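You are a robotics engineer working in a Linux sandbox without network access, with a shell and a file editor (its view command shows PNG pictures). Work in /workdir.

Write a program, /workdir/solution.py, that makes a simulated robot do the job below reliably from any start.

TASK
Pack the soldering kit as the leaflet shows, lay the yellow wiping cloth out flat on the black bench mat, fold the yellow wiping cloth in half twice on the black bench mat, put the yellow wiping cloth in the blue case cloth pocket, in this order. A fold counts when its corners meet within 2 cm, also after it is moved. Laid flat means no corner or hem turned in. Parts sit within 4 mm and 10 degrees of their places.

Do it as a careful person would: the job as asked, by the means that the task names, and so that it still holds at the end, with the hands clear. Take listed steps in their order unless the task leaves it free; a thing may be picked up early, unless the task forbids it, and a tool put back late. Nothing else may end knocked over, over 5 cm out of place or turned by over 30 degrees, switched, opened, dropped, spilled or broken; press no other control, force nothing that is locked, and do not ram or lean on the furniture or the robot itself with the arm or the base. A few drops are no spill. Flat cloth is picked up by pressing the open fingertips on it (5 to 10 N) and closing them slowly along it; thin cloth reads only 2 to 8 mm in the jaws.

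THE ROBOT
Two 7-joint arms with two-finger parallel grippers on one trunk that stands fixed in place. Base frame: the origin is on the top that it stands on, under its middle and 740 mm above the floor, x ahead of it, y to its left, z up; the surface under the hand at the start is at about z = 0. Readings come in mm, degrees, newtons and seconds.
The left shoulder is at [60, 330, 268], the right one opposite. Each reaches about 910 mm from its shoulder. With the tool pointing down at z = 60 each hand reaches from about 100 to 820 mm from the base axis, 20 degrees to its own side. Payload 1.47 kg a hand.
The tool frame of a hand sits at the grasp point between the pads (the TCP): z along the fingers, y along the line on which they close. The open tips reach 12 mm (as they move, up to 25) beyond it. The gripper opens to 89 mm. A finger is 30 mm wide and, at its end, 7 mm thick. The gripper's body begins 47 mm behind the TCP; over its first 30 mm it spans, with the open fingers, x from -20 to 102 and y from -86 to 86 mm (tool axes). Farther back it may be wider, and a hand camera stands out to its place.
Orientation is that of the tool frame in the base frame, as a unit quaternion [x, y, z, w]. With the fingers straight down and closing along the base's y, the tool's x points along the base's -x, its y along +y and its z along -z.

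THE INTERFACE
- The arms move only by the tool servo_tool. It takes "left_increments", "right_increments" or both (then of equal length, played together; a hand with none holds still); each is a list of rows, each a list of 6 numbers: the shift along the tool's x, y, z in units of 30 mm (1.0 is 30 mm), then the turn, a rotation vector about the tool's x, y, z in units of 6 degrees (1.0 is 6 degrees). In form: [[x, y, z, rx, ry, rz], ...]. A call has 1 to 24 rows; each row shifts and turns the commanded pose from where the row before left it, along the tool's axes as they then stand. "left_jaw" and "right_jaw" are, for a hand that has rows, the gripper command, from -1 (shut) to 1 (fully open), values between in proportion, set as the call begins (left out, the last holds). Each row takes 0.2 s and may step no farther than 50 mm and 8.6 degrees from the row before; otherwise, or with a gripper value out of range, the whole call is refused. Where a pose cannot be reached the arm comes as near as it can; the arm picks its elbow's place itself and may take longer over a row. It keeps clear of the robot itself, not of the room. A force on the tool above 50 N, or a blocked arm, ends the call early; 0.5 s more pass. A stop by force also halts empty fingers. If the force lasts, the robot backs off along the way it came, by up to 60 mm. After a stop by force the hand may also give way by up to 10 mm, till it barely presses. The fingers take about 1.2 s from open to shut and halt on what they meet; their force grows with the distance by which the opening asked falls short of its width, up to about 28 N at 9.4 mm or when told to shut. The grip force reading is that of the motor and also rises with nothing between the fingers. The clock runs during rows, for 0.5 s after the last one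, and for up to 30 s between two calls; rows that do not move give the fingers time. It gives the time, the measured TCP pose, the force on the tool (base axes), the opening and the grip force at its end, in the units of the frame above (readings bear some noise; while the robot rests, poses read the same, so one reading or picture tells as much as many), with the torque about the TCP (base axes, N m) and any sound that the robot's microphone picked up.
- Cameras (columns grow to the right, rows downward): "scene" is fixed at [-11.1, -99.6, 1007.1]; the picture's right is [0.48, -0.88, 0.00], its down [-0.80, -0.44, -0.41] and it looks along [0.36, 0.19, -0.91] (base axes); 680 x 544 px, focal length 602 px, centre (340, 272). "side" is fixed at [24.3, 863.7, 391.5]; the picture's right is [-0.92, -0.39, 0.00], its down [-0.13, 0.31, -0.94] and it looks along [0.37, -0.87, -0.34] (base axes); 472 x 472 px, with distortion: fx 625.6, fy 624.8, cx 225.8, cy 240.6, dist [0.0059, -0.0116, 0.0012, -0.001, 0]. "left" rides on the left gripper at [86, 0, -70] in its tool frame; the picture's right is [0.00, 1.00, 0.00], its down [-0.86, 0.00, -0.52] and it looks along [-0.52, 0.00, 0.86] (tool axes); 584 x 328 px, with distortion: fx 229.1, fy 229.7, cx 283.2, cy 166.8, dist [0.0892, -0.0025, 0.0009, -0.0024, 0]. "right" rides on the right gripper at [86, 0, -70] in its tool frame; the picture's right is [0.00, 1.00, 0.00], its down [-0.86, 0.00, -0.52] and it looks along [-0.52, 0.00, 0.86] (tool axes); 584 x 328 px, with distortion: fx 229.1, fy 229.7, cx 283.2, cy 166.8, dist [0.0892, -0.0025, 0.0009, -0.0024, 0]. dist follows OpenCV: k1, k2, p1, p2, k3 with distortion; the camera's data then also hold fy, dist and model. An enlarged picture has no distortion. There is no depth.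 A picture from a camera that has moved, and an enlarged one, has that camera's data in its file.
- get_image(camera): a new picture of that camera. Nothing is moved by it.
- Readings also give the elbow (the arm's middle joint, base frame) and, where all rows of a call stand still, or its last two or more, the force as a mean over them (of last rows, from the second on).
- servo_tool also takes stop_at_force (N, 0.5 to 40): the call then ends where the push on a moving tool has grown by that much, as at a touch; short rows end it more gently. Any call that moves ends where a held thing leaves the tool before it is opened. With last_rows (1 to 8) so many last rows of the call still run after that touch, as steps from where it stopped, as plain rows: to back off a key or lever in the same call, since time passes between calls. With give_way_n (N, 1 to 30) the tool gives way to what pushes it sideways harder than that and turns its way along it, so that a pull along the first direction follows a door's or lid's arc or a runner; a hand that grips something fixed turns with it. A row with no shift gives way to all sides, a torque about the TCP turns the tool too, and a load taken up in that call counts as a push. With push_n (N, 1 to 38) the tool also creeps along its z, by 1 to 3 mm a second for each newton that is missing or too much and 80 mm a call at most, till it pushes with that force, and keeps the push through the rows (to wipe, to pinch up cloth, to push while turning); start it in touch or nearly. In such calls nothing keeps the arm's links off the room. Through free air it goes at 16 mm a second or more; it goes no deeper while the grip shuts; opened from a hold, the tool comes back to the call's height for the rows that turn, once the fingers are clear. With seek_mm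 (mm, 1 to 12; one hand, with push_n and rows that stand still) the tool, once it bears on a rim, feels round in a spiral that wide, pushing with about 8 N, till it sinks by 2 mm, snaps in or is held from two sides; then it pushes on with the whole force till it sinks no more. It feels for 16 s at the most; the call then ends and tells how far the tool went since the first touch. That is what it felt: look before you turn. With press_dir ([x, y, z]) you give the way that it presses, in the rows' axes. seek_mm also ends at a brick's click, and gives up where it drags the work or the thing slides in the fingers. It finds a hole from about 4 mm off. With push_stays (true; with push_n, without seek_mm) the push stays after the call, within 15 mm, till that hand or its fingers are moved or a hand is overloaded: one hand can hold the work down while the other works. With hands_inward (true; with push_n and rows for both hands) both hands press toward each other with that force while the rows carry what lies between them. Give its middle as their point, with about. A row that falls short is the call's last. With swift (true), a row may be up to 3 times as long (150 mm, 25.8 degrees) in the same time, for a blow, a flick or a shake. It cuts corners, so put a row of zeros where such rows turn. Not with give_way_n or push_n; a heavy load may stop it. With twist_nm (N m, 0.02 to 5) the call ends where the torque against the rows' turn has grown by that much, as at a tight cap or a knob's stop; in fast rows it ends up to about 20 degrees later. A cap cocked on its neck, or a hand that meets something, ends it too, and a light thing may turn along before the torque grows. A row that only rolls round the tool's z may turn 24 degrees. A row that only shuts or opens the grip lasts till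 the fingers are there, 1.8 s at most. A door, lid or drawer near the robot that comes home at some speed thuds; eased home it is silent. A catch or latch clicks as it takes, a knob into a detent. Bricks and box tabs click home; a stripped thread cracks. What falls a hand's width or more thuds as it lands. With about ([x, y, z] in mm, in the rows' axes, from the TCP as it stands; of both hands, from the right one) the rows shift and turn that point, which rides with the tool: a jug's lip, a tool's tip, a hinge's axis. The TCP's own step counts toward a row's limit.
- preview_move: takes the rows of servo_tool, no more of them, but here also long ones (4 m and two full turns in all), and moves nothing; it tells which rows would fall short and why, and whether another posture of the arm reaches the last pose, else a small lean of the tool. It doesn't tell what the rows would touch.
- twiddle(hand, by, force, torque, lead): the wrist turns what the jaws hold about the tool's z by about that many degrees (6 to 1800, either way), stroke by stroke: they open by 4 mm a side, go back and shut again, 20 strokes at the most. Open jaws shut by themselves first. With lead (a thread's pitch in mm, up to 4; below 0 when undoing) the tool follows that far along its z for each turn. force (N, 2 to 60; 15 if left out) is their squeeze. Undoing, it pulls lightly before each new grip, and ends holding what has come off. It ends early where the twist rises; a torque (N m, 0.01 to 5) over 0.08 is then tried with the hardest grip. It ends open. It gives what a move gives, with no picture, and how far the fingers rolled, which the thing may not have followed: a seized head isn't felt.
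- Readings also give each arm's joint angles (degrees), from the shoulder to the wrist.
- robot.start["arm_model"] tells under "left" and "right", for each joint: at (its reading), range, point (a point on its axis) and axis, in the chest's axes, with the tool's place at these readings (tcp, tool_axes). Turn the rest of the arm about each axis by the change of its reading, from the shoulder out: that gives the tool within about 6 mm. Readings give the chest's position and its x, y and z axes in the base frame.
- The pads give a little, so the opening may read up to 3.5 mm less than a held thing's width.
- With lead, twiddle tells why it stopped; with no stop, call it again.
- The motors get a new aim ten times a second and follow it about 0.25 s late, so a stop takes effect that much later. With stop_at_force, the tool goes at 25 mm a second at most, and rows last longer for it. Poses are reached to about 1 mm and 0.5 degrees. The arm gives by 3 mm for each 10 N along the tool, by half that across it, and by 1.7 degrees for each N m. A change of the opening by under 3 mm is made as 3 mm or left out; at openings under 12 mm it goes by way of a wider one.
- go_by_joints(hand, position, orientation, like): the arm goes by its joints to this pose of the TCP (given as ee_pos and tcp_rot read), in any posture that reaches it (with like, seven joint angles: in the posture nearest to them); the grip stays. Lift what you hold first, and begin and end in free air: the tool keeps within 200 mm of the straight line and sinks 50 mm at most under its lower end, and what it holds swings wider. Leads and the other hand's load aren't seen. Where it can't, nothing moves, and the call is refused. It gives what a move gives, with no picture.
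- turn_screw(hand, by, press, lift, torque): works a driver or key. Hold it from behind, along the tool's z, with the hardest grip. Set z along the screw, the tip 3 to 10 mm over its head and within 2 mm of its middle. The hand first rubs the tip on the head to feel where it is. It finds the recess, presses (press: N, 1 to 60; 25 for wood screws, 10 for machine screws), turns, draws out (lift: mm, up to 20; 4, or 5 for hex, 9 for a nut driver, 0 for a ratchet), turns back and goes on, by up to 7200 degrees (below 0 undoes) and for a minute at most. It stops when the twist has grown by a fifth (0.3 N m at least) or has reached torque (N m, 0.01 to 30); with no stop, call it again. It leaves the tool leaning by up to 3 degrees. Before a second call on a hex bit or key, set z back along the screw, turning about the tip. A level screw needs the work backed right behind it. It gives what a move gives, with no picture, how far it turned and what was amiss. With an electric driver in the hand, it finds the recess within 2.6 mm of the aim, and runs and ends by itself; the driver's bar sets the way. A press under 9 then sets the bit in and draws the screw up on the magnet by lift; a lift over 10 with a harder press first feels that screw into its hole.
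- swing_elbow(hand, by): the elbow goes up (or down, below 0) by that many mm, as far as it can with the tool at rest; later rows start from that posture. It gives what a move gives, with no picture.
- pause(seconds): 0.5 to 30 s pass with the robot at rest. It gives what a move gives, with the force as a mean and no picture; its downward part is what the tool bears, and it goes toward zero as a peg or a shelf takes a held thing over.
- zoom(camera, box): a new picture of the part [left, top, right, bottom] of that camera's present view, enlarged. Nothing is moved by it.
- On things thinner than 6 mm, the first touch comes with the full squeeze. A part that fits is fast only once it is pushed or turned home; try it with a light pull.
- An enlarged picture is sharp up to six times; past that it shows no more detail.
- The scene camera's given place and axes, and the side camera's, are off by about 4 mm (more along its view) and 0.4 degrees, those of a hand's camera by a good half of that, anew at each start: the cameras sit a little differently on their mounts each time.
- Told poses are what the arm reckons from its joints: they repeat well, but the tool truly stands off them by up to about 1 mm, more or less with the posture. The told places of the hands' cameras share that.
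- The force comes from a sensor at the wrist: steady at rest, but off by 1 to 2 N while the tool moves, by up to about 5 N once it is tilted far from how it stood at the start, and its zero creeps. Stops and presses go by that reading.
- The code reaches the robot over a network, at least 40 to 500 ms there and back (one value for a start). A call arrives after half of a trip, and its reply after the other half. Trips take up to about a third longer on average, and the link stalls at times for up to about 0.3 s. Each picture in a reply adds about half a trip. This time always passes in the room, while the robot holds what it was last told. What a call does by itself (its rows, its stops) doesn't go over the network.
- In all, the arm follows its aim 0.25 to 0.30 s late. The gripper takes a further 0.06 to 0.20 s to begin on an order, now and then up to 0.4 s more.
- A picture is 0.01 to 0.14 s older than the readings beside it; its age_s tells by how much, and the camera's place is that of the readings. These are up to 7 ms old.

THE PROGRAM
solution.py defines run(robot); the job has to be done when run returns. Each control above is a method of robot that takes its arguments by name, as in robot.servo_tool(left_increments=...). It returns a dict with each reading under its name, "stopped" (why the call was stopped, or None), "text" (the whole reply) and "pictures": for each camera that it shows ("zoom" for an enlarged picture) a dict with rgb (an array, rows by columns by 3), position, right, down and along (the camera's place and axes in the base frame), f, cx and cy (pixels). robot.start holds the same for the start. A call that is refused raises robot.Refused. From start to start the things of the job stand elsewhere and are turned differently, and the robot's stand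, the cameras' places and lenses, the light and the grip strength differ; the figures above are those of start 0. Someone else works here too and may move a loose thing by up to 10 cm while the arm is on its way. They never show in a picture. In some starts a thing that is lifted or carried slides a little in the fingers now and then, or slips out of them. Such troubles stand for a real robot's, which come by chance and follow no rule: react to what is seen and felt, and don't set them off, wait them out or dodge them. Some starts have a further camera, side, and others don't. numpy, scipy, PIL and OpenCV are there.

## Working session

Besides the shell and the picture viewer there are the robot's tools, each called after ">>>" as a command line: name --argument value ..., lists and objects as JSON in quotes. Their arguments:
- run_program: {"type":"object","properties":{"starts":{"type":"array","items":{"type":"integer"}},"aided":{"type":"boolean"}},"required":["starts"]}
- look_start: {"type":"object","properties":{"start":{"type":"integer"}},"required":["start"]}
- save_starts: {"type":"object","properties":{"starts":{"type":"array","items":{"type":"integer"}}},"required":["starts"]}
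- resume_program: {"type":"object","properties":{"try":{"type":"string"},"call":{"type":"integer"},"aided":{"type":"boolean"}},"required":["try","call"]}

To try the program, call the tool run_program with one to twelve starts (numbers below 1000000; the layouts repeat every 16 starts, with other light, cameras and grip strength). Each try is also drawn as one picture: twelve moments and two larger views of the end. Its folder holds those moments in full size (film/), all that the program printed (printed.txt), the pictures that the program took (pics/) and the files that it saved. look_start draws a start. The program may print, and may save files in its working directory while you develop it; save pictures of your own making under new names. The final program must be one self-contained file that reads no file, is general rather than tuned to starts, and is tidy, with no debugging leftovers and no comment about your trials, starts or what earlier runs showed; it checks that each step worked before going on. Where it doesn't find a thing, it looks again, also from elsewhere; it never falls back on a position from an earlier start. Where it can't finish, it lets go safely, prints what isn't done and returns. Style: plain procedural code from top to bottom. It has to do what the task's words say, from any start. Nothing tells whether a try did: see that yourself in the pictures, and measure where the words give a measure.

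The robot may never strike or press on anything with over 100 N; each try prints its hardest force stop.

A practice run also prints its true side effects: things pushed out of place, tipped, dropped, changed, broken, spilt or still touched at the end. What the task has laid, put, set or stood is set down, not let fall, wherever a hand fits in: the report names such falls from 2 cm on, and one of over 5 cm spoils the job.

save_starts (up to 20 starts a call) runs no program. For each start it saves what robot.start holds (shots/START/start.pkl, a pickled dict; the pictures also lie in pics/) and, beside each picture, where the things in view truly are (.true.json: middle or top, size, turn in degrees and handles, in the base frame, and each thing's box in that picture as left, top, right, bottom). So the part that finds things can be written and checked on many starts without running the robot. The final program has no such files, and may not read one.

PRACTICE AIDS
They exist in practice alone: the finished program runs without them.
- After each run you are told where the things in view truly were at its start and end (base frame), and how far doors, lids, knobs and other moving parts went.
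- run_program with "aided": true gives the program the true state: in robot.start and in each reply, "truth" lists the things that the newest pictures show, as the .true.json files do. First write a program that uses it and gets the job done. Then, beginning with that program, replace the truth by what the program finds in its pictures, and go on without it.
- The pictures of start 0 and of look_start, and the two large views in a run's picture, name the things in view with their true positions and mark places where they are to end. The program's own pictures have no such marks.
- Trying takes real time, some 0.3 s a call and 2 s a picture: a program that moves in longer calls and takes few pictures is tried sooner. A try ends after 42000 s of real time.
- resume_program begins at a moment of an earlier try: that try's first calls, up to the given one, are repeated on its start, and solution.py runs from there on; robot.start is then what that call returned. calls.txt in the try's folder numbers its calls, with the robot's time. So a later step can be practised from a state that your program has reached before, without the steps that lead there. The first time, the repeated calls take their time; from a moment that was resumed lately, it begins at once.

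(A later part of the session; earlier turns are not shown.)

```bash
cd /workdir; cat src/a_head.py src/b_vision.py src/d_motion.py
```

```text
"""Packs the soldering kit, lays the wiping cloth flat, folds it twice and stows it.

Lengths are in mm and angles in degrees. A thing's pose is a 4 x 4 matrix. A hand's
stance is (x, y, z, yaw, tilt, roll): at zero the fingers point down and the hand camera
is on the robot's side; a positive tilt raises the camera.
"""
import math

import cv2
import numpy as np
from scipy.ndimage import gaussian_filter1d, map_coordinates
from scipy.optimize import least_squares
from scipy.spatial.transform import Rotation


# ---------------------------------------------------------------- geometry

def turn(axis, degrees):
    return Rotation.from_euler(axis, degrees, degrees=True).as_matrix()


def frame(place=(0, 0, 0), rotation=np.eye(3)):
    pose = np.eye(4)
    pose[:3, :3], pose[:3, 3] = rotation, place
    return pose


def apply(pose, points):
    return np.asarray(points, float) @ pose[:3, :3].T + pose[:3, 3]


def nudge(step):
    """The pose for a small shift and rotation vector."""
    return frame(step[:3], Rotation.from_rotvec(step[3:], degrees=True).as_matrix())


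def heading(pose):
    return math.degrees(math.atan2(pose[1, 0], pose[0, 0]))


def unit(vectors):
    return vectors / (np.linalg.norm(vectors, axis=-1, keepdims=True) + 1e-9)


def lattice(*axes):
    return np.stack(np.meshgrid(*axes, indexing='ij'), -1).reshape(-1, len(axes)).astype(float)


def lathe(*rings):
    """Vertices of a round body from its (height, radius) rings."""
    a = np.linspace(0, 2 * np.pi, 32, endpoint=False)
    return np.vstack([np.c_[r * np.cos(a), r * np.sin(a), 0 * a + z] for z, r in rings])


def brick(x, y, z):
    """Vertices of a box that stands on the origin."""
    return lattice([-x / 2, x / 2], [-y / 2, y / 2], [0, z])


# ---------------------------------------------------------------- the things of the job

# Each part: its coloured convex pieces, its size, its recess in the case and the height
# on it that the fingertips reach down to. They are listed in the leaflet's order.
PARTS = {
    'gel bottle': dict(
        pieces=[('blue', lathe((62, 11), (75, 11), (76, 10))),
                ('white', lathe((0, 15.7), (1, 16.5), (57, 16.5), (62, 11.5)))],
        size=(33, 33, 76), recess=(-30.2, 12.9, 18.2), tips=40),
    'gas can': dict(
        pieces=[('orange', lathe((0, 18.8), (1, 19.7), (84, 19.7), (90, 14))),
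                ('black', lathe((90, 12.4), (105, 12.4), (106, 11.4)))],
        size=(40, 40, 106), recess=(-30.2, 73.9, 21.3), tips=55),
    'red brush': dict(
        pieces=[('red', lathe((0, 9.7), (2, 11.2), (69, 11.2), (72, 9))),
                ('white', lathe((73, 1.6), (95, 1.6))), ('black', lathe((96, 8.7), (120, 8.7)))],
        size=(22, 22, 120), recess=(-30.2, -38.1, 12.2), tips=40),
    'blue brush': dict(
        pieces=[('blue', lathe((0, 9.7), (2, 11.2), (69, 11.2), (72, 9))),
                ('white', lathe((73, 1.6), (95, 1.6))), ('black', lathe((96, 10.7), (120, 10.7)))],
        size=(22, 22, 120), recess=(-30.2, -82, 12.2), tips=40),
    'tape spool': dict(
        pieces=[('white', lathe((22, 20.8), (23.2, 20.8), (24, 20))), ('red', lathe((2, 20.4), (22, 20.4))),
                ('black', lathe((24, 11.4)))],
        size=(41, 41, 24), recess=(-92.2, -73, 22.1), tips=12),
    'solder reel': dict(
        pieces=[('green', lathe((39, 23.3), (41, 23.3), (42, 22.3))), ('green', lathe((0, 23.2), (3, 23.2)))],
        size=(47, 47, 42), recess=(-92.2, -4.1, 24.7), tips=18),
    'flux tin': dict(
        pieces=[('ochre', lathe((23, 26.2), (30, 26.2), (31, 25.2)))],
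        size=(52, 52, 31), recess=(-92.2, 69.8, 27.4), tips=15),
    'olive box': dict(
        pieces=[('tan', brick(31.6, 55.6, 27.8))],
        size=(32, 56, 28), recess=(-149.1, -55, 17.5, 29.5), tips=14),
    'abrasive block': dict(
        pieces=[('brown', brick(31.4, 77.4, 25.7))],
        size=(32, 78, 26), recess=(-149.1, 47.8, 17.5, 40.5), tips=13),
}
CASE_HALF = (180, 110)
CASE_WALL = 4
CASE_RIM = 38
CASE_FLOOR = 4
HIGH_FOAM, LOW_FOAM = 36, 18
HIGH_FOAM_X = (-57.4, -3.4)
MAT_HALF = (167.5, 190)
MAT_TOP = 2

# Each colour's hue and its tolerance.
COLOURS = {'orange': (26, 10), 'red': (2, 13), 'brown': (10, 13), 'tan': (36, 11), 'ochre': (42, 9),
           'yellow': (48, 11), 'green': (140, 28), 'blue': (218, 20)}


def is_round(name):
    return len(PARTS[name]['recess']) == 3


def foam_top(name):
    return HIGH_FOAM if PARTS[name]['recess'][0] > HIGH_FOAM_X[0] else LOW_FOAM


def seat(name, case):
    """The pose of a part when it sits in its recess."""
    return case @ frame((*PARTS[name]['recess'][:2], CASE_FLOOR))


def hull_of(name):
    """Vertices of the plain solid that encloses a part."""
    x, y, z = PARTS[name]['size']
    return lathe((0, x / 2), (z, x / 2)) if is_round(name) else brick(x, y, z)


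# ---------------------------------------------------------------- pictures

def white_gains(rgb):
    """Channel gains that turn a camera's greys neutral."""
    pixels = rgb.reshape(-1, 3)[::7].astype(float) + 1
    gains = np.ones(3)
    for share in (50, 40, 30):
        lit = pixels[(pixels.max(1) > 60) & (pixels.max(1) < 245)]
        tint = np.ptp(lit * gains, axis=1) / lit.max(1)
        grey = lit[tint <= np.percentile(tint, share)]
        gains = np.median(grey.mean(1, keepdims=True) / grey, 0)
    return gains


def prepare(picture, gains, mount):
    """A view: the picture in neutral colours, with its camera's corrected pose."""
    view = {key: picture[key] for key in ('f', 'cx', 'cy')}
    view['fy'] = picture.get('fy', picture['f'])
    view['dist'] = picture.get('dist', np.zeros(5))
    axes = np.column_stack([picture['right'], picture['down'], picture['along']])
    view['pose'] = frame(picture['position'], axes) @ mount
    view['rgb'] = cv2.GaussianBlur((picture['rgb'] * gains).astype(np.float32), (0, 0), 0.8)
    view['masks'] = {}
    return view


def project(view, points, camera=None):
    camera = view['pose'] if camera is None else camera
    local = (np.asarray(points, float) - camera[:3, 3]) @ camera[:3, :3]
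    depth = np.maximum(local[..., 2], 1)
    x, y = np.clip(local[..., 0] / depth, -3, 3), np.clip(local[..., 1] / depth, -3, 3)
    k1, k2, p1, p2, k3 = view['dist']
    r2 = x * x + y * y
    radial = 1 + r2 * (k1 + r2 * (k2 + r2 * k3))
    u = x * radial + 2 * p1 * x * y + p2 * (r2 + 2 * x * x)
    v = y * radial + p1 * (r2 + 2 * y * y) + 2 * p2 * x * y
    return np.stack([view['f'] * u + view['cx'], view['fy'] * v + view['cy']], -1)


def in_view(view, pixels, margin=2):
    return ((pixels > margin) & (pixels < np.array(view['rgb'].shape[1::-1]) - margin)).all(-1)


def pixels_per_mm(view, points):
    return view['f'] / np.maximum((points - view['pose'][:3, 3]) @ view['pose'][:3, 2], 20)


def ramp(value, middle, width):
    return np.clip((value - middle) / width + 0.5, 0, 1)


def mask(view, colour):
    """How much each pixel has the colour; a clear difference amounts to about 1."""
    if colour not in view['masks']:
        rgb = view['rgb']
        top, low = rgb.max(2), rgb.min(2)
        if colour == 'white':
            value = np.log(low + 10) / 1.3
        elif colour == 'black':
            value = -np.log(top + 10) / 1.3
        elif colour == 'mat':
            value = ramp(-top / (np.percentile(top, 6) + 5), -1.4, .4)
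        elif colour == 'not foam':
            red = rgb[..., 0] - 0.6 * np.maximum(rgb[..., 2] - rgb[..., 0], 0)
            value = -np.sqrt(np.maximum(red, 14)) / 3.5
        else:
            hue, tolerance = COLOURS[colour]
            off = np.abs((cv2.cvtColor(rgb, cv2.COLOR_RGB2HSV)[..., 0] - hue + 180) % 360 - 180)
            value = ramp(-off, -tolerance, 6) * ramp((top - low) / (top + 40), .26, .16)
        view['masks'][colour] = value.astype(np.float32)
    return view['masks'][colour]


def sample(image, pixels):
    return map_coordinates(image, [pixels[..., 1] - .5, pixels[..., 0] - .5], order=1, mode='nearest')


def bench_map(view, image, corner, shape, step, height):
    """The picture laid onto a level plane: rows run along x and columns along y."""
    points = lattice(np.arange(shape[0]) * step + corner[0], np.arange(shape[1]) * step + corner[1], [height])
    pixels = project(view, points)
    return (sample(image, pixels) * in_view(view, pixels)).reshape(shape).astype(np.float32)


def cover(view, solids):
    """The pixels that these convex solids hide."""
    hidden = np.zeros(view['rgb'].shape[:2], np.float32)
    for vertices in solids:
        cv2.fillConvexPoly(hidden, cv2.convexHull(project(view, vertices).astype(np.int32)), 1)
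    return hidden


# ---------------------------------------------------------------- fitting models to edges

def outline(view, pose, vertices):
    """Points along a convex solid's outline (own frame), with outward normals in the picture."""
    pixels = project(view, apply(pose, vertices)).astype(np.float32)
    ring = cv2.convexHull(pixels, returnPoints=False)[:, 0]
    ring = np.r_[ring, ring[0]]
    along = np.r_[0, np.cumsum(np.linalg.norm(np.diff(vertices[ring], axis=0), axis=1))]
    marks = np.arange(1, along[-1], 2.0)
    if not len(marks):
        return np.empty((0, 3)), np.empty((0, 2))
    points, ahead = (np.column_stack([np.interp(marks + shift, along, axis, period=along[-1])
                                      for axis in vertices[ring].T]) for shift in (-0.2, 0.2))
    here = project(view, apply(pose, points))
    normals = unit(project(view, apply(pose, ahead)) - here) @ [[0, -1], [1, 0]]
    return points, normals * np.sign(((here - pixels.mean(0)) * normals).sum(1, keepdims=True))


def part_edges(name, hidden=None):
    """A function that lists the part's visible edges as (colour, points, normals)."""
    def edges(view, pose):
        pieces = sorted(PARTS[name]['pieces'],
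                        key=lambda piece: np.linalg.norm(apply(pose, piece[1].mean(0)) - view['pose'][:3, 3]))
        found = []
        for index, (colour, vertices) in enumerate(pieces):
            points, normals = outline(view, pose, vertices)
            pixels = project(view, apply(pose, points))
            free = sample(cover(view, [apply(pose, near) for _, near in pieces[:index]]), pixels) < .5
            found.append((colour, points[free], normals[free]))
        return found
    return edges


def level_edges(colour, points, outward, solids=()):
    """The same for level edges; outward points away from the colour."""
    def edges(view, pose):
        here = project(view, apply(pose, points))
        normals = unit(project(view, apply(pose, points + np.cross(outward, [0, 0, 1]))) - here) @ [[0, -1], [1, 0]]
        normals *= np.sign(((project(view, apply(pose, points + outward)) - here) * normals).sum(1, keepdims=True))
        free = sample(cv2.dilate(cover(view, solids), np.ones((7, 7))), here) < .5
        return [(colour, points[free], normals[free])]
    return edges


def rectangle(x, y, half_x, half_y, z, count=10):
    """Points on a level rectangle's sides, and their outward directions."""
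    t = np.linspace(-.85, .85, count)
    sides = [(np.c_[0 * t + s, t], [s, 0, 0]) for s in (-1, 1)] + [(np.c_[t, 0 * t + s], [0, s, 0]) for s in (-1, 1)]
    points = np.vstack([np.c_[side * [half_x, half_y] + [x, y], 0 * t + z] for side, _ in sides])
    return points, np.repeat([way for _, way in sides], count, 0).astype(float)


def case_edges(solids=()):
    """The rims of the recesses and of the foam."""
    points, outward = [], []
    for name, part in PARTS.items():
        x, y, *half = part['recess']
        if is_round(name):
            spokes = lathe((0, 1))
            rim = spokes * half[0] + [x, y, foam_top(name)], spokes
        else:
            rim = rectangle(x, y, *half, foam_top(name))
        points.append(rim[0])
        outward.append(rim[1])
    inner_x, inner_y = np.array(CASE_HALF) - CASE_WALL
    step, pocket = HIGH_FOAM_X
    for near, far, z in ((-inner_x, step, LOW_FOAM), (step, pocket, HIGH_FOAM)):
        rim, ways = rectangle((near + far) / 2, 0, (far - near) / 2, inner_y, z, 14)
        keep = np.abs(rim[:, 0] - step) > 1
        points.append(rim[keep])
        outward.append(-ways[keep])
    return level_edges('not foam', np.vstack(points), np.vstack(outward), solids)


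def match_edges(view, pose, edges, reach):
    """Where the picture shows each model edge, within reach (mm) of where it is expected."""
    steps = np.linspace(-1, 1, 41)
    found, expected = [], 0
    for colour, points, normals in edges(view, pose):
        world = apply(pose, points)
        scale = pixels_per_mm(view, world)
        span = np.maximum(reach * scale, 2.5)
        here = project(view, world)
        lines = here[:, None] + normals[:, None] * (span[:, None] * steps)[..., None]
        seen = in_view(view, lines).all(1)
        way = normals[:, None]
        gap = way * np.maximum(2.5, .12 * span)[:, None, None]
        fall = sample(mask(view, colour), lines - gap) - sample(mask(view, colour), lines + gap)
        gap = way * np.maximum(.7, .04 * span)[:, None, None]
        contrast = np.linalg.norm([sample(channel, lines - gap) - sample(channel, lines + gap)
                                   for channel in view['rgb'].transpose(2, 0, 1)], axis=0)
        merit = gaussian_filter1d(np.clip(fall, 0, .4) * contrast, 1, axis=1) * (1 - .3 * steps ** 2)
        best = merit.argmax(1)
        rows = np.arange(len(points))
        good = seen & (fall[rows, best] > .15) & (best > 0) & (best < len(steps) - 1)
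        found.append((points[good], lines[rows, best][good], (normals / scale[:, None])[good]))
        expected += seen.sum()
    return [np.concatenate(column) for column in zip(*found)], expected


def snap(views, edges, pose, freedom, reach, mount_freedom=(0,) * 6, pivot=np.eye(4)):
    """Fits a model to the edges in some views of one camera.

    freedom tells how far the pose may be off along and about the axes of a pivot on the model,
    mount_freedom the same for the camera. Returns the pose, the camera's correction and the share of
    the model's edges that the pictures bear out.
    """
    spread = np.r_[freedom, mount_freedom].astype(float)
    free = spread > 0

    def unpack(x):
        step = np.zeros(12)
        step[free] = x * spread[free]
        return pose @ pivot @ nudge(step[:6]) @ np.linalg.inv(pivot), nudge(step[6:])

    def misfit(x, matches):
        fitted, mount = unpack(x)
        return np.concatenate([((project(view, apply(fitted, points), view['pose'] @ mount) - pixels) * normals).sum(1)
                               for view, ((points, pixels, normals), _) in zip(views, matches)])

    x = np.zeros(free.sum())
    for window in [reach] + [w for w in (10, 7, 5, 3.5, 2.5, 1.5) if w <= reach] + [1.5]:
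        fitted, mount = unpack(x)
        matches = [match_edges({**view, 'pose': view['pose'] @ mount}, fitted, edges, window) for view in views]
        if sum(len(match[0][0]) for match in matches) < 12:
            return pose, np.eye(4), 0.0
        soft = window / 5

        def residuals(x):
            off = misfit(x, matches)
            return np.r_[np.sign(off) * np.sqrt(np.log1p((off / soft) ** 2)), x]
        x = least_squares(residuals, x, diff_step=None, max_nfev=25).x
    tolerance = max(0.7, 0.8 / float(pixels_per_mm(views[0], pose[:3, 3])))
    support = (np.abs(misfit(x, matches)) < tolerance).sum() / max(sum(match[1] for match in matches), 30)
    return (*unpack(x), float(support))


# ---------------------------------------------------------------- moving the hands

HANDS = ('left', 'right')
SIDE = {'left': 1, 'right': -1}
DOWN = np.diag([-1.0, 1, -1])
FULL_OPENING = 89
FINGER_HALF = 15
REST_JOINTS = [33, -42, -52, 112, -32, 96, -163]
UP = np.array([0, 0, 1.0, 0, 0, 0])


class Unfinished(Exception):
    """A step can't be done; the text tells what is left."""


def other(hand):
    return 'right' if hand == 'left' else 'left'


def pose_of(stance):
    x, y, z, yaw, tilt, roll = stance
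    return frame((x, y, z), turn('ZXY', (yaw, roll, tilt)) @ DOWN)


def stance_of(pose, hand):
    """The stance for a tool pose, with the yaw within the range of that hand's wrist."""
    yaw, roll, tilt = Rotation.from_matrix(pose[:3, :3] @ DOWN).as_euler('ZXY', degrees=True)
    yaw = SIDE[hand] * ((SIDE[hand] * yaw + 70) % 360 - 70)
    return np.r_[pose[:3, 3], yaw, tilt, roll]


def tool(job, hand):
    reading = job['reading']
    return frame(reading[hand + '_ee_pos'], Rotation.from_quat(reading[hand + '_tcp_rot']).as_matrix())


def stance(job, hand):
    return stance_of(tool(job, hand), hand)


def opening(job, hand):
    return job['reading'][hand + '_opening']


def tip_reach(width):
    """How far the fingertips reach beyond the TCP at an opening."""
    return math.sqrt(55 ** 2 - (width / 2 - 9) ** 2) - 30


def rows_through(stances):
    poses = [pose_of(each) for each in stances]
    steps = [np.linalg.inv(a) @ b for a, b in zip(poses, poses[1:])]
    return [[*map(float, step[:3, 3] / 30), *map(float, Rotation.from_matrix(step[:3, :3]).as_rotvec(degrees=True) / 6)]
            for step in steps]


def follow(job, paths, **options):
    """Plays each hand's stances, one a row. Returns why it was stopped, or None."""
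    rows = {hand: rows_through([stance(job, hand), *path]) for hand, path in paths.items()}
    for first in range(0, max(map(len, rows.values())), 24):
        calls = {hand + '_increments': each[first:first + 24] for hand, each in rows.items()}
        job['reading'] = job['robot'].servo_tool(**calls, **options)
        if job['reading']['stopped']:
            return job['reading']['stopped']
    return None


def move(job, goals, speed=150, **options):
    """Takes each hand straight to its stance, easing in and out."""
    starts = {hand: stance(job, hand) for hand in goals}
    spans = [np.abs(goals[hand] - starts[hand]) for hand in goals]
    count = math.ceil(max(max(np.linalg.norm(span[:3]) / (speed * .2), span[3:].sum() / 6.5) for span in spans) + .01)
    if 'stop_at_force' in options or count < 3:
        shares = np.arange(1, count + 1) / count
    else:
        pace = np.r_[.3, .7, np.ones(count - 2), .7, .3]
        shares = np.cumsum(pace) / pace.sum()
    return follow(job, {hand: starts[hand] + np.outer(shares, goals[hand] - starts[hand]) for hand in goals}, **options)


def set_jaws(job, widths, **options):
    calls = {hand + '_increments': [[0.0] * 6] for hand in widths}
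    calls.update({hand + '_jaw': float(np.clip(2 * width / FULL_OPENING - 1, -1, 1)) for hand, width in widths.items()})
    job['reading'] = job['robot'].servo_tool(**calls, **options)


def hindrance(job, hand, stances):
    """None if the arm can follow these stances from where it is, else 'end' or 'way'."""
    path = [stance(job, hand)]
    for goal in stances:
        count = math.ceil(np.abs(goal - path[-1])[3:].sum() / 70 + .01)
        path += list(np.linspace(path[-1], goal, count + 1)[1:])
    try:
        text = job['robot'].preview_move(**{hand + '_increments': rows_through(path)[:24]})['text']
    except job['robot'].Refused:
        return 'way'
    if 'fall short' not in text:
        return None
    log('   cannot', hand, [list(map(int, each)) for each in stances], job['reading'][hand + '_joint angles'], text)
    return 'end' if 'no clear posture' in text else 'way'


def first_in_reach(job, hand, ways, before=(), after=()):
    """The first of these ways that the arm can follow, or None."""
    for way in ways:
        reason = hindrance(job, hand, [*before, *way, *after])
        if reason != 'way':
            return None if reason else way
    return None


# ---------------------------------------------------------------- keeping clear

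def hand_boxes(width):
    """The gripper, its camera and the wrist as (low, high) corners in the tool frame."""
    half, tip = width / 2, tip_reach(width)
    fingers = [[(-FINGER_HALF, half, tip - 25), (FINGER_HALF, half + 9, tip)],
               [(-FINGER_HALF, half, tip - 48), (FINGER_HALF, half + 15, tip - 25)],
               [(-FINGER_HALF, half, -85), (FINGER_HALF, half + 41, tip - 48)]]
    mirrored = [[(low[0], -high[1], low[2]), (high[0], -low[1], high[2])] for low, high in fingers]
    body = [[(-20, -55, -80), (20, 55, -47)], [(-38, -58, -150), (38, 58, -80)], [(-55, -55, -300), (55, 55, -150)],
            [(68, -18, -100), (102, 18, -50)], [(30, -10, -135), (80, 10, -80)]]
    return np.array(fingers + mirrored + body, float)


def box_corners(boxes):
    return np.array([lattice(*box.T) for box in boxes])


def surface(name):
    """Points all over a part, in its own frame."""
    x, y, z = PARTS[name]['size']
    heights = np.linspace(0, z, int(z // 10) + 2)
    if is_round(name):
        return np.vstack([lathe(*[(h, x / 2) for h in heights])[::2], lathe((z, x / 5))[::8]])
    return lattice(np.linspace(-x / 2, x / 2, 5), np.linspace(-y / 2, y / 2, 10), heights)


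def case_surface():
    points = lattice(np.linspace(-CASE_HALF[0], CASE_HALF[0], 37), np.linspace(-CASE_HALF[1], CASE_HALF[1], 23), [0])
    points[:, 2] = case_height(points)
    return points


def case_height(points):
    """The height of the case's foam, walls or pocket floor at places in its own frame."""
    x, y = points[..., 0], points[..., 1]
    pocket = (x > HIGH_FOAM_X[1] + 4) & (x < CASE_HALF[0] - CASE_WALL) & (np.abs(y) < CASE_HALF[1] - CASE_WALL)
    return np.select([pocket, x > HIGH_FOAM_X[0] - 4], [CASE_FLOOR, CASE_RIM], LOW_FOAM + CASE_RIM - HIGH_FOAM)


def leaflet_surface():
    """The space of the leaflet, which leans back from the mat's far edge, in the mat's frame."""
    points = lattice([0], np.arange(-230, 221, 15), np.arange(0, 271, 15))
    points[:, 0] = MAT_HALF[0] + 5 + .48 * points[:, 2]
    return points


def obstacles(job, but=None):
    clouds = [apply(job['case'], case_surface()), apply(job['mat'], leaflet_surface()), job['cloth']]
    return np.vstack(clouds + [apply(pose, surface(name)) for name, pose in job['parts'].items() if name != but])


def gap(pose, boxes, points):
    """The least distance of boxes that ride with the tool from the points and the bench."""
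    local = (points - pose[:3, 3]) @ pose[:3, :3]
    local = local[(np.abs(local - [0, 0, -100]) < [150, 130, 240]).all(1)]
    outside = np.maximum(np.maximum(boxes[:, :1] - local, local - boxes[:, 1:]), 0)
    middles, halves = boxes.mean(1), np.ptp(boxes, axis=1) / 2
    lowest = (apply(pose, middles)[:, 2] - halves @ np.abs(pose[2, :3])).min() - MAT_TOP
    return min(np.linalg.norm(outside, axis=2).min(initial=50), lowest)


def route(start, goal, boxes, points, via=None):
    """The lowest clear way up, across and down from one stance to another."""
    for height in np.arange(max(start[2], goal[2]), 400, 12):
        corners = [np.r_[each[:2], height, each[3:]] for each in (start, goal)]
        if via is not None:
            corners.insert(1, np.r_[via, height, (start[3:] + goal[3:]) / 2])
        legs = [np.linspace(a, b, int(np.abs(b - a).sum() / 25) + 2) for a, b in zip(corners, corners[1:])]
        if all(gap(pose_of(each), boxes, points) > 12 for each in np.vstack(legs)):
            break
    return corners + [goal]


def routes(hand, start, goal, boxes, points, vias=()):
    """Routes in order of preference: low and short ones first, then ones that bend away from the arm's foot."""
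    def cost(way):
        return way[0][2] + .2 * np.linalg.norm(np.diff(np.array(way)[:, :2], axis=0), axis=1).sum()
    yield from sorted((route(start, goal, boxes, points, via) for via in (None, *vias)), key=cost)[:2]
    middle = (start[:2] + goal[:2]) / 2
    for shift in ((70, -30), (130, -90)):
        yield route(start, goal, boxes, points, middle + np.array(shift) * [1, SIDE[hand]])


def go_along(job, hand, stances, speed=200):
    for goal in stances:
        if np.abs(goal - stance(job, hand)).max() > 2:
            stopped = move(job, {hand: goal}, speed)
            if stopped:
                return stopped
    return None


def travel(job, hand, goal):
    """Takes an empty hand to a stance by a clear route. Returns whether it got there."""
    goal = np.array(goal, float)
    way = route(stance(job, hand), goal, hand_boxes(opening(job, hand)), obstacles(job))
    return not go_along(job, hand, way) and np.abs(stance(job, hand) - goal).max() < 5


def parking(hand):
    return np.array([330, 590 * SIDE[hand], 370, 30 * SIDE[hand], 0, 0], float)


def park(job, hands=HANDS):
    """Raises the hands and takes them out to the sides, clear of the work and of the cameras."""
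    for hand in hands:
        here = stance(job, hand)
        if here[2] < 250:
            travel(job, hand, np.r_[np.clip(here[0], 300, 400), here[1], 260, here[3], 0, 0])
    goals = {hand: parking(hand) for hand in hands if np.abs(stance(job, hand) - parking(hand)).max() > 10}
    if goals:
        move(job, goals, 220)
    for hand in hands:
        if np.abs(np.subtract(job['reading'][hand + '_joint angles'], REST_JOINTS)).max() > 40:
            rest = pose_of(parking(hand))
            log('  rewinding', hand, job['reading'][hand + '_joint angles'])
            try:
                job['reading'] = job['robot'].go_by_joints(
                    hand=hand, position=rest[:3, 3].tolist(), like=REST_JOINTS,
                    orientation=Rotation.from_matrix(rest[:3, :3]).as_quat().tolist())
            except job['robot'].Refused as refusal:
                log('  refused', refusal)
                continue
```

```bash
cd /workdir; cat e13.py; cat e9z.py qc.py; cat src/z_dev.py
```

```text
def tips(hand, place, height, yaw, width=0, lean=(0, 0)):
    rotation = Rotation.from_rotvec([-lean[1], lean[0], 0], degrees=True).as_matrix() @ turn('z', yaw) @ DOWN
    above = FINGER_HALF * abs(rotation[2, 0]) + (width / 2 + 7) * abs(rotation[2, 1])
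    return stance_of(frame(np.r_[place, height + above] - rotation[:, 2] * tip_reach(width), rotation), hand)
def ahead(hand, place):
    x, y = place[0] - 60, place[1] - 330 * SIDE[hand]
    return (math.degrees(math.asin(np.clip((math.sqrt(max(0, 250 ** 2 - y * y)) - x) / WRIST, 0, .7))), 0)
def sweep(job, ways, counts, **k):
    first = {h: stance(job, h) for h in ways[0]}
    ways = [first] + ways
    counts = [max(n, math.ceil(max(max(np.linalg.norm((b[h] - a[h])[:3]) / 45, np.abs(b[h] - a[h])[3:].sum() / 7.5) for h in first))) for a, b, n in zip(ways, ways[1:], counts)]
    s = follow(job, {h: np.vstack([np.linspace(a[h], b[h], n + 1)[1:] for a, b, n in zip(ways, ways[1:], counts)]) for h in first}, **k)
    off = {h: stance(job, h) - ways[-1][h] for h in first}
    if s or max(np.abs(o).max() for o in off.values()) > 4: log('OFF', s, off)
def drag1(job, hand, a, b, yaw, W=20):
    come_over(job, {hand: tips(hand, a, 8, yaw, W)}, W)
    hold_still(job, [hand], 4, push_n=5)
    s = follow(job, {hand: stance(job, hand) + np.outer(np.arange(1, 11) / 10, np.r_[b - a, 0, 0, 0, 0])}, push_n=5)
    if s: log('drag', s)
    lift_off(job, [hand])
def hem_at(rim, first, second, inset):
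    i, j = (rim @ CORNER_SIGNS.T).argmax(0)[[first, second]]
    ring = np.roll(rim, -i, 0); j = (j - i) % len(rim)
    side = ring[:j + 1] if j < len(rim) / 2 else np.r_[ring[:1], ring[:j - 1:-1]]
    if inset is None: inset = np.linalg.norm(side[-1] - side[0]) / 2
    near = side[np.abs(np.linalg.norm(side - side[0], axis=1) - inset) < 14]
    place = near.mean(0)
    inward = np.linalg.svd(near - place)[2][1]
    return place, inward * np.sign(inward @ (rim.mean(0) - place))
def yaw_across(way, nominal):
    return (math.degrees(math.atan2(-way[0], way[1])) - nominal + 90) % 180 - 90 + nominal
def let_go(job, hands):
    set_jaws(job, {h: 50 for h in hands}); lift_off(job, hands)
def pinch2(job, hems, yaws, layers, width, out=4):
    slant = -math.degrees(math.atan((LAYER * layers - .4) / (width + 7)))
    come_over(job, {hand: tips(hand, place + (width / 2 - out) * inward, 4 + 2 * layers, yaw_across(inward, yaws[hand]), width, slant * inward) for hand, (place, inward) in hems.items()}, width)
    stopped = hold_still(job, hems, 3, push_n=8)
    stopped = follow(job, {hand: stance(job, hand) + np.outer([1, 2, 3], np.r_[inward * (width / 2 - 3) / 3, 0, 0, 0, 0]) for hand, (_, inward) in hems.items()}, push_n=8, **jaws(hems, 0)) or stopped
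    return finish_pinch(job, hems, width, stopped)
def finish_pinch(job, places, width, stopped):
    weak = [hand for hand in places if job['reading'][hand + '_grasp_force'] < 12]
    if weak:
        hold_still(job, weak, 1, **jaws(weak, max(opening(job, hand) for hand in weak) + 4))
        hold_still(job, weak, 1, **jaws(weak, 0))
    at = [stance(job, hand)[:2] for hand in places]
    move(job, {hand: stance(job, hand) + 14 * UP for hand in places}, 60)
    log('  pinched', width, bool(stopped), len(weak), [(opening(job, hand), job['reading'][hand + '_grasp_force']) for hand in places], at)
    failed = [hand for hand in places if opening(job, hand) < 1.2]
    if failed:
        tr(job, failed[0]); let_go(job, list(places))
    return failed
def pinch_flat(job, places, yaws, width):
    come_over(job, {hand: tips(hand, place, 7, yaws[hand], width) for hand, place in places.items()}, width)
    stopped = hold_still(job, places, 3, push_n=7)
    stopped = hold_still(job, places, 3, push_n=7, **jaws(places, 0)) or stopped
    return finish_pinch(job, places, width, stopped)
def tr(job, camera, label=None):
    r = job['robot'].get_image(camera=camera) if camera else _STATE['last']
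    for t in r.get('truth') or []:
        if t['name'] == 'yellow wiping cloth':
            c = np.array(t['own_corners'])
            d = np.linalg.norm(c[:, None] - c, axis=2).astype(int)
            if label: log(label, c.astype(int).tolist(), 'top', t['top_z'], 'open', t['lies_open'], 'd', [int(d[i, j]) for i, j in ((0, 3), (1, 2), (0, 1), (2, 3), (0, 2), (1, 3))])
            return c
    log(label, 'no truth')
def look(job, label, base='mat'):
    park(job)
    rim = cloth_rim(take(job, 'scene', block_around(job[base], (200, 230), 30)), 5)
    if rim is None: rim = cloth_rim(take(job, 'scene'), 5, -9)
    tr(job, None, label)
    return rim
INWARD = {'left': 90, 'right': -90}
def lay(job, rim, W, flip, drop):
    m = job['mat'][:3, 3]
    hems = dict(left=hem_at(rim, 3, 2, 18), right=hem_at(rim, 2, 3, 18))
    places = {h: hems[h][0] for h in HANDS}
    half = np.linalg.norm(places['left'] - places['right']) / 2 - 1
    if half < 123: return False
    if pinch2(job, hems, INWARD, 1, W): return False
    y0 = (places['left'][1] + places['right'][1]) / 2
    H = 248
    def both(x, z, y=m[1], width=0):
        P = {h: A(x, y + SIDE[h] * half) for h in HANDS}
        return {h: tips(h, P[h], z, INWARD[h], width, ahead(h, P[h])) for h in HANDS}
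    if flip:
        X0 = m[0] + 152; x = X0 - H - 6
        sweep(job, [both(390, 110, y0), both(410, H + 35, (y0 + m[1]) / 2), both(X0 - 10, H + 35), both(X0, H + 25), both(X0, H + 20)], (4, 7, 5, 2, 2))
        sweep(job, [both(X0 - 6, H - 3), both(X0 - H + 50, 48), both(x, 13)], (2, 12, 5))
        sweep(job, [both(x - 22, drop, width=48)] * 2, (3, 1), **jaws(HANDS, 48))
    else:
        X0 = m[0] - 150; x = m[0] + 137 - 28
        sweep(job, [both(390, 110, y0), both(310, H + 35, y0), both(280, H + 35), both(X0, H + 25), both(X0, H + 20)], (4, 7, 6, 5, 2))
        sweep(job, [both(X0 + 10, H - 3), both(x - 55, 50), both(x, drop)], (2, 12, 5))
        tr(job, 'left', '  held %d' % x)
        sweep(job, [both(x + 10, drop, width=60)] * 2, (3, 1), **jaws(HANDS, 60))
    lift_off(job, HANDS)
    return True
def fold1(job, rim, W, flip):
    c = corners_of(rim); m = job['mat'][:3, 3]
    places = {}
    for h, (n, f) in dict(left=(0, 3), right=(1, 2)).items():
        mid = (c[n] + c[f]) / 2 - [3 * flip, 0]
        near = rim[np.abs(rim[:, 0] - mid[0]) < 15]
        places[h] = A(mid[0], SIDE[h] * ((SIDE[h] * near[:, 1]).max() - 19))
    across = places['left'] - places['right']
    skew = -math.degrees(math.atan2(across[0], across[1]))
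    if pinch_flat(job, places, {h: INWARD[h] + skew for h in HANDS}, W): return False
    half = np.linalg.norm(across) / 2 - 1
    H = 138 - W / 2
    def both(x, z, width=0): return {h: tips(h, A(x, m[1] + SIDE[h] * half), z, INWARD[h], width) for h in HANDS}
    x0 = (places['left'][0] + places['right'][0]) / 2
    sweep(job, [both(x0, H + 25), both(445, H + 25), both(445, H + 20)], (8, 6, 2))
    tr(job, 'left', '  hanging')
    sweep(job, [both(432, H - 3), both(345, 35), both(305, 12)], (2, 8, 4))
    sweep(job, [both(290, 11, 44)] * 2, (3, 1), **jaws(HANDS, 44))
    lift_off(job, HANDS)
    return True
def side_middle(rim, outward):
    c = corners_of(rim); i, j = {1: (0, 3), -1: (1, 2)}[outward]
    x = (c[i, 0] + c[j, 0]) / 2
    near = rim[np.abs(rim[:, 0] - x) < 15]
    return A(x, outward * (outward * near[:, 1]).max()), unit(c[j] - c[i])
def fold2(job, rim, W, push):
    (a, ea), (b, eb) = hem_at(rim, 1, 2, None), hem_at(rim, 0, 3, None)
    way = unit(b - a); span = np.linalg.norm(b - a)
    c = corners_of(rim)
    ya, yb = [math.degrees(math.atan2(e[1], e[0])) for e in (c[2] - c[1], c[3] - c[0])]
    ea = A(-math.sin(math.radians(ya)), math.cos(math.radians(ya)))
    log('  fold2', a, b, ya, yb)
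    if pinch2(job, {'right': (a, ea)}, {'right': 0}, 2, W, 5): return False
    start, end = a + (W - 8) * way, b - 30 * way
    follow(job, {'right': [tips('right', start + (1 - math.cos(p)) / 2 * (end - start), 17 + 85 * math.sin(p) ** 1.3, ya + (yb - ya) * p / math.pi) for p in np.linspace(0, np.pi - 1e-6, 21)[1:]]})
    tr(job, 'right', '  held %d' % end[1])
    sweep(job, [{'right': tips('right', end + s * way, 14, yb, 56)} for s in (26, 26, 26 + push)], (3, 1, 2), **jaws(['right'], 56))
    lift_off(job, ['right'])
    return True
def carry(job, rim, W, flip):
    (a, ea), (b, eb) = hem_at(rim, 1, 2, None), hem_at(rim, 0, 3, None)
    L = b[1] - a[1]
    log('  carry', a, b, ea)
    if pinch2(job, {'left': (a, ea)}, {'left': 0}, 4, W, 6): return False
    G = W - 8; H = L - G
    P = apply(job['case'], (86, 0, 0))
    def at(x, y, z, width=0): return {'left': tips('left', A(x, y), z, 0, width)}
    s = 1 if flip else -1
    sweep(job, [at(a[0], a[1] + G + .3 * H, .7 * H), at(a[0], a[1] + G + .6 * H, H + 30), at(P[0], a[1] + G + .6 * H, H + 75), at(P[0], P[1] - s * 80, H + 75), at(P[0], P[1] - s * 80, H + 25)], (6, 4, 4, 10, 4))
    tr(job, 'scene', '  hanging %.1f' % opening(job, 'left'))
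    end = P[1] + s * (H - 84 + 4)
    sweep(job, [at(P[0], P[1] - s * 70, H), at(P[0], end - s * 40, 45), at(P[0], end, 20)], (3, 8, 4))
    sweep(job, [at(P[0], end + s * 10, 20, 44)] * 2, (3, 1), **jaws(['left'], 44))
    lift_off(job, ['left'])
    return True
def stage(job, rim, label, act, base='mat'):
    for extra in (0, 7, -3):
        if act(rim, extra): return look(job, label + ' extra %d' % extra, base)
        rim = look(job, 'FAILED')
    raise Unfinished('stage')
def run(robot):
    n = start_number(); k = n // 16 % 4; j = {0: 0, 12: 1, 15: 2}[n % 16]
    flip = (k + j) % 2
    job = begin(Spy(robot))
    quick_clear(job)
    rim = look(job, 'start')
    for _ in range(3):
        c = corners_of(rim)
        lack = 335 - np.linalg.norm(c[2] - c[3])
        if lack < 12: break
        a = hem_places(rim, 'left', dict(left=21, right=21))['left']
        drag1(job, 'right', a - [0, 5], a + [(-15, 0)[k // 2], lack + (15, 5)[k % 2]], 0, 0)
        rim = look(job, 'dragged %d' % k)
    drop = (7.5, 11, 15)[j] if flip else (9, 16, 26)[j]
    W = 36 + 3 * (k % 2)
    rim = stage(job, rim, 'LAID W %d flip %d drop %d' % (W, flip, drop), lambda r, e: lay(job, r, W + e, flip, drop))
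    if k == 2 and flip:
        p = corners_of(rim)[1] + [9, 16]
        come_over(job, {'right': tips('right', p, 12, -90, 0, ahead('right', p))}, 0)
        hold_still(job, ['right'], 6, push_n=10); lift_off(job, ['right'])
        rim = look(job, 'IRONED')
    W = (33, 37, 41)[(j + k) % 3]
    rim = stage(job, rim, 'FOLD1 W %d' % W, lambda r, e: fold1(job, r, W + e, flip))
    W = (38, 42, 46)[(j + 2 * k) % 3]
    rim = stage(job, rim, 'FOLD2 W %d push %d' % (W, k % 2), lambda r, e: fold2(job, r, W + e, 12 * (k % 2)))
    W = (48, 56, 64)[j]
    stage(job, rim, 'CARRIED W %d flip %d' % (W, k // 2 == 0), lambda r, e: carry(job, r, W + e, k // 2 == 0), 'case')

_exp = run
def run(robot):
    try: _exp(robot)
    except Exception: log(traceback.format_exc())
def A(*a): return np.array(a, float)
def quick_clear(job):
    move(job, {h: parking(h) for h in HANDS}, 240)
    scene = take(job, 'scene')
    job['case'], job['mat'] = find_case(scene)[0], find_mat(scene)[0]
    T = {t['name']: t for t in job['robot'].start['truth'] + job['robot'].get_image(camera='scene')['truth']}
    job['mat'] = frame((*T['black bench mat']['top'][:2], 0))
    job['case'] = frame((345, job['mat'][1, 3] + 330, 0))
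    dy = job['mat'][1, 3]
    calibrate(job, 'scene', (4, 4, 6, .4, .4, .4))
    items = [t for n, t in T.items() if any(n.endswith(k.split()[1]) for k in PARTS)]
    items.sort(key=lambda t: -t['foot_top_z'][1])
    view = None
    def line(a, b):
        n = math.ceil(max(np.linalg.norm((b - a)[:3]) / 48, np.abs(b - a)[3:].sum() / 8) + .01)
        return list(np.linspace(a, b, n + 1)[1:])
    def todo():
        for t in items:
            yield {u['name']: u for u in _STATE['last'].get('truth') or []}.get(t['name'], t)
        for u in _STATE['last'].get('truth') or []:
            if u['name'] in [t['name'] for t in items] and u['centre'][1] < dy + 215 and _STATE['last']['time'] > 100: yield u
    for i, t in enumerate(todo()):
        i = i if i < 9 else i - 1
        p = np.array(t['centre']); yaw = 0 if p[0] > 400 else 45
        if 'brush' in t['name']:
            pose = find_part(scene, t['name'].split()[0] + ' brush', area=work_area(job))[0]
            yaw = (math.degrees(math.atan2(pose[1, 2], pose[0, 2])) + 10) % 180 - 10
            p = p - 18 * pose[:3, 2]
        elif t['size'][0] != t['size'][1]:
            yaw = (t['yaw'] + 10) % 180 - 10
        z = max(t['foot_top_z'][1] - 10, 32) if t['foot_top_z'][1] < 70 else t['foot_top_z'][1] - 28
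        g = A(p[0], p[1], z, yaw, 0, 0); up = A(p[0], p[1], 190 if i < 2 else 130, yaw, 0, 0)
        here = stance(job, 'left')
        w = (t['size'][0] if t['size'][0] == t['size'][1] else 32) + 22
        follow(job, {'left': line(here, up) + [up] + line(up, g)}, left_jaw=2 * w / 89 - 1)
        set_jaws(job, {'left': 0})
        out = A(235 + 33 * i, 500 + dy + 58 * (i % 2), up[2], yaw, 0, 0)
        follow(job, {'left': line(stance(job, 'left'), up) + line(up, out) + line(out, A(*out[:2], z + 44, *out[3:]))})
        set_jaws(job, {'left': w})
        move(job, {'left': out}, 240)
    move(job, {'left': parking('left')}, 240)


import pickle, traceback, time, os
np.set_printoptions(precision=1, suppress=True, linewidth=200)
_T0 = time.time()
_STATE = {}
def log(*a):
    with open('log.txt', 'a') as f:
        print('[%4d %5.1f #%d]' % (time.time() - _T0, _STATE.get('time', 0), _STATE.get('n', 0)), *[round(x, 2) if isinstance(x, float) else x for x in a], file=f)
def start_number():
    return int(os.getcwd().split('start')[-1].split('_')[0].split('/')[0])
class Spy:
    def __init__(self, robot):
        self.robot, self.start, self.Refused = robot, robot.start, robot.Refused
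    def __getattr__(self, name):
        def call(**k):
            t = time.time()
            _STATE['n'] = _STATE.get('n', 0) + 1
            r = getattr(self.robot, name)(**k)
            _STATE['last'] = r
            _STATE['time'] = r.get('time', _STATE.get('time', 0))
            with open('spy.txt', 'a') as f:
                print('#%d %s real %.1f sim %.1f' % (_STATE['n'], name, time.time() - t, _STATE['time']), {a: (len(b) if 'incr' in a else b) for a, b in k.items()},
                      r['text'].replace('\n', ' | ') if name not in ('get_image', 'zoom') else '', file=f)
            if r.get('truth'):
                with open('truth.txt', 'a') as f:
                    print(_STATE['n'], repr([(t['name'], t.get('centre', t.get('top')), t.get('yaw'), t.get('tilt'), t.get('own_corners')) for t in r['truth']]), file=f)
            return r
        return call
_run = run
def run(robot):
    _run(Spy(robot))
V = dict(sweep=0, push=1, wipe=5, W4=56)
def truth_cloth(job, camera=None):
    r = job['robot'].get_image(camera=camera) if camera else _STATE.get('last', {})
    for t in r.get('truth') or []:
        if t['name'] == 'yellow wiping cloth':
            log('     true', np.array(t['own_corners']).astype(int).tolist(), t.get('top_z'), t.get('lies_open'))
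            return np.array(t['own_corners'])
```

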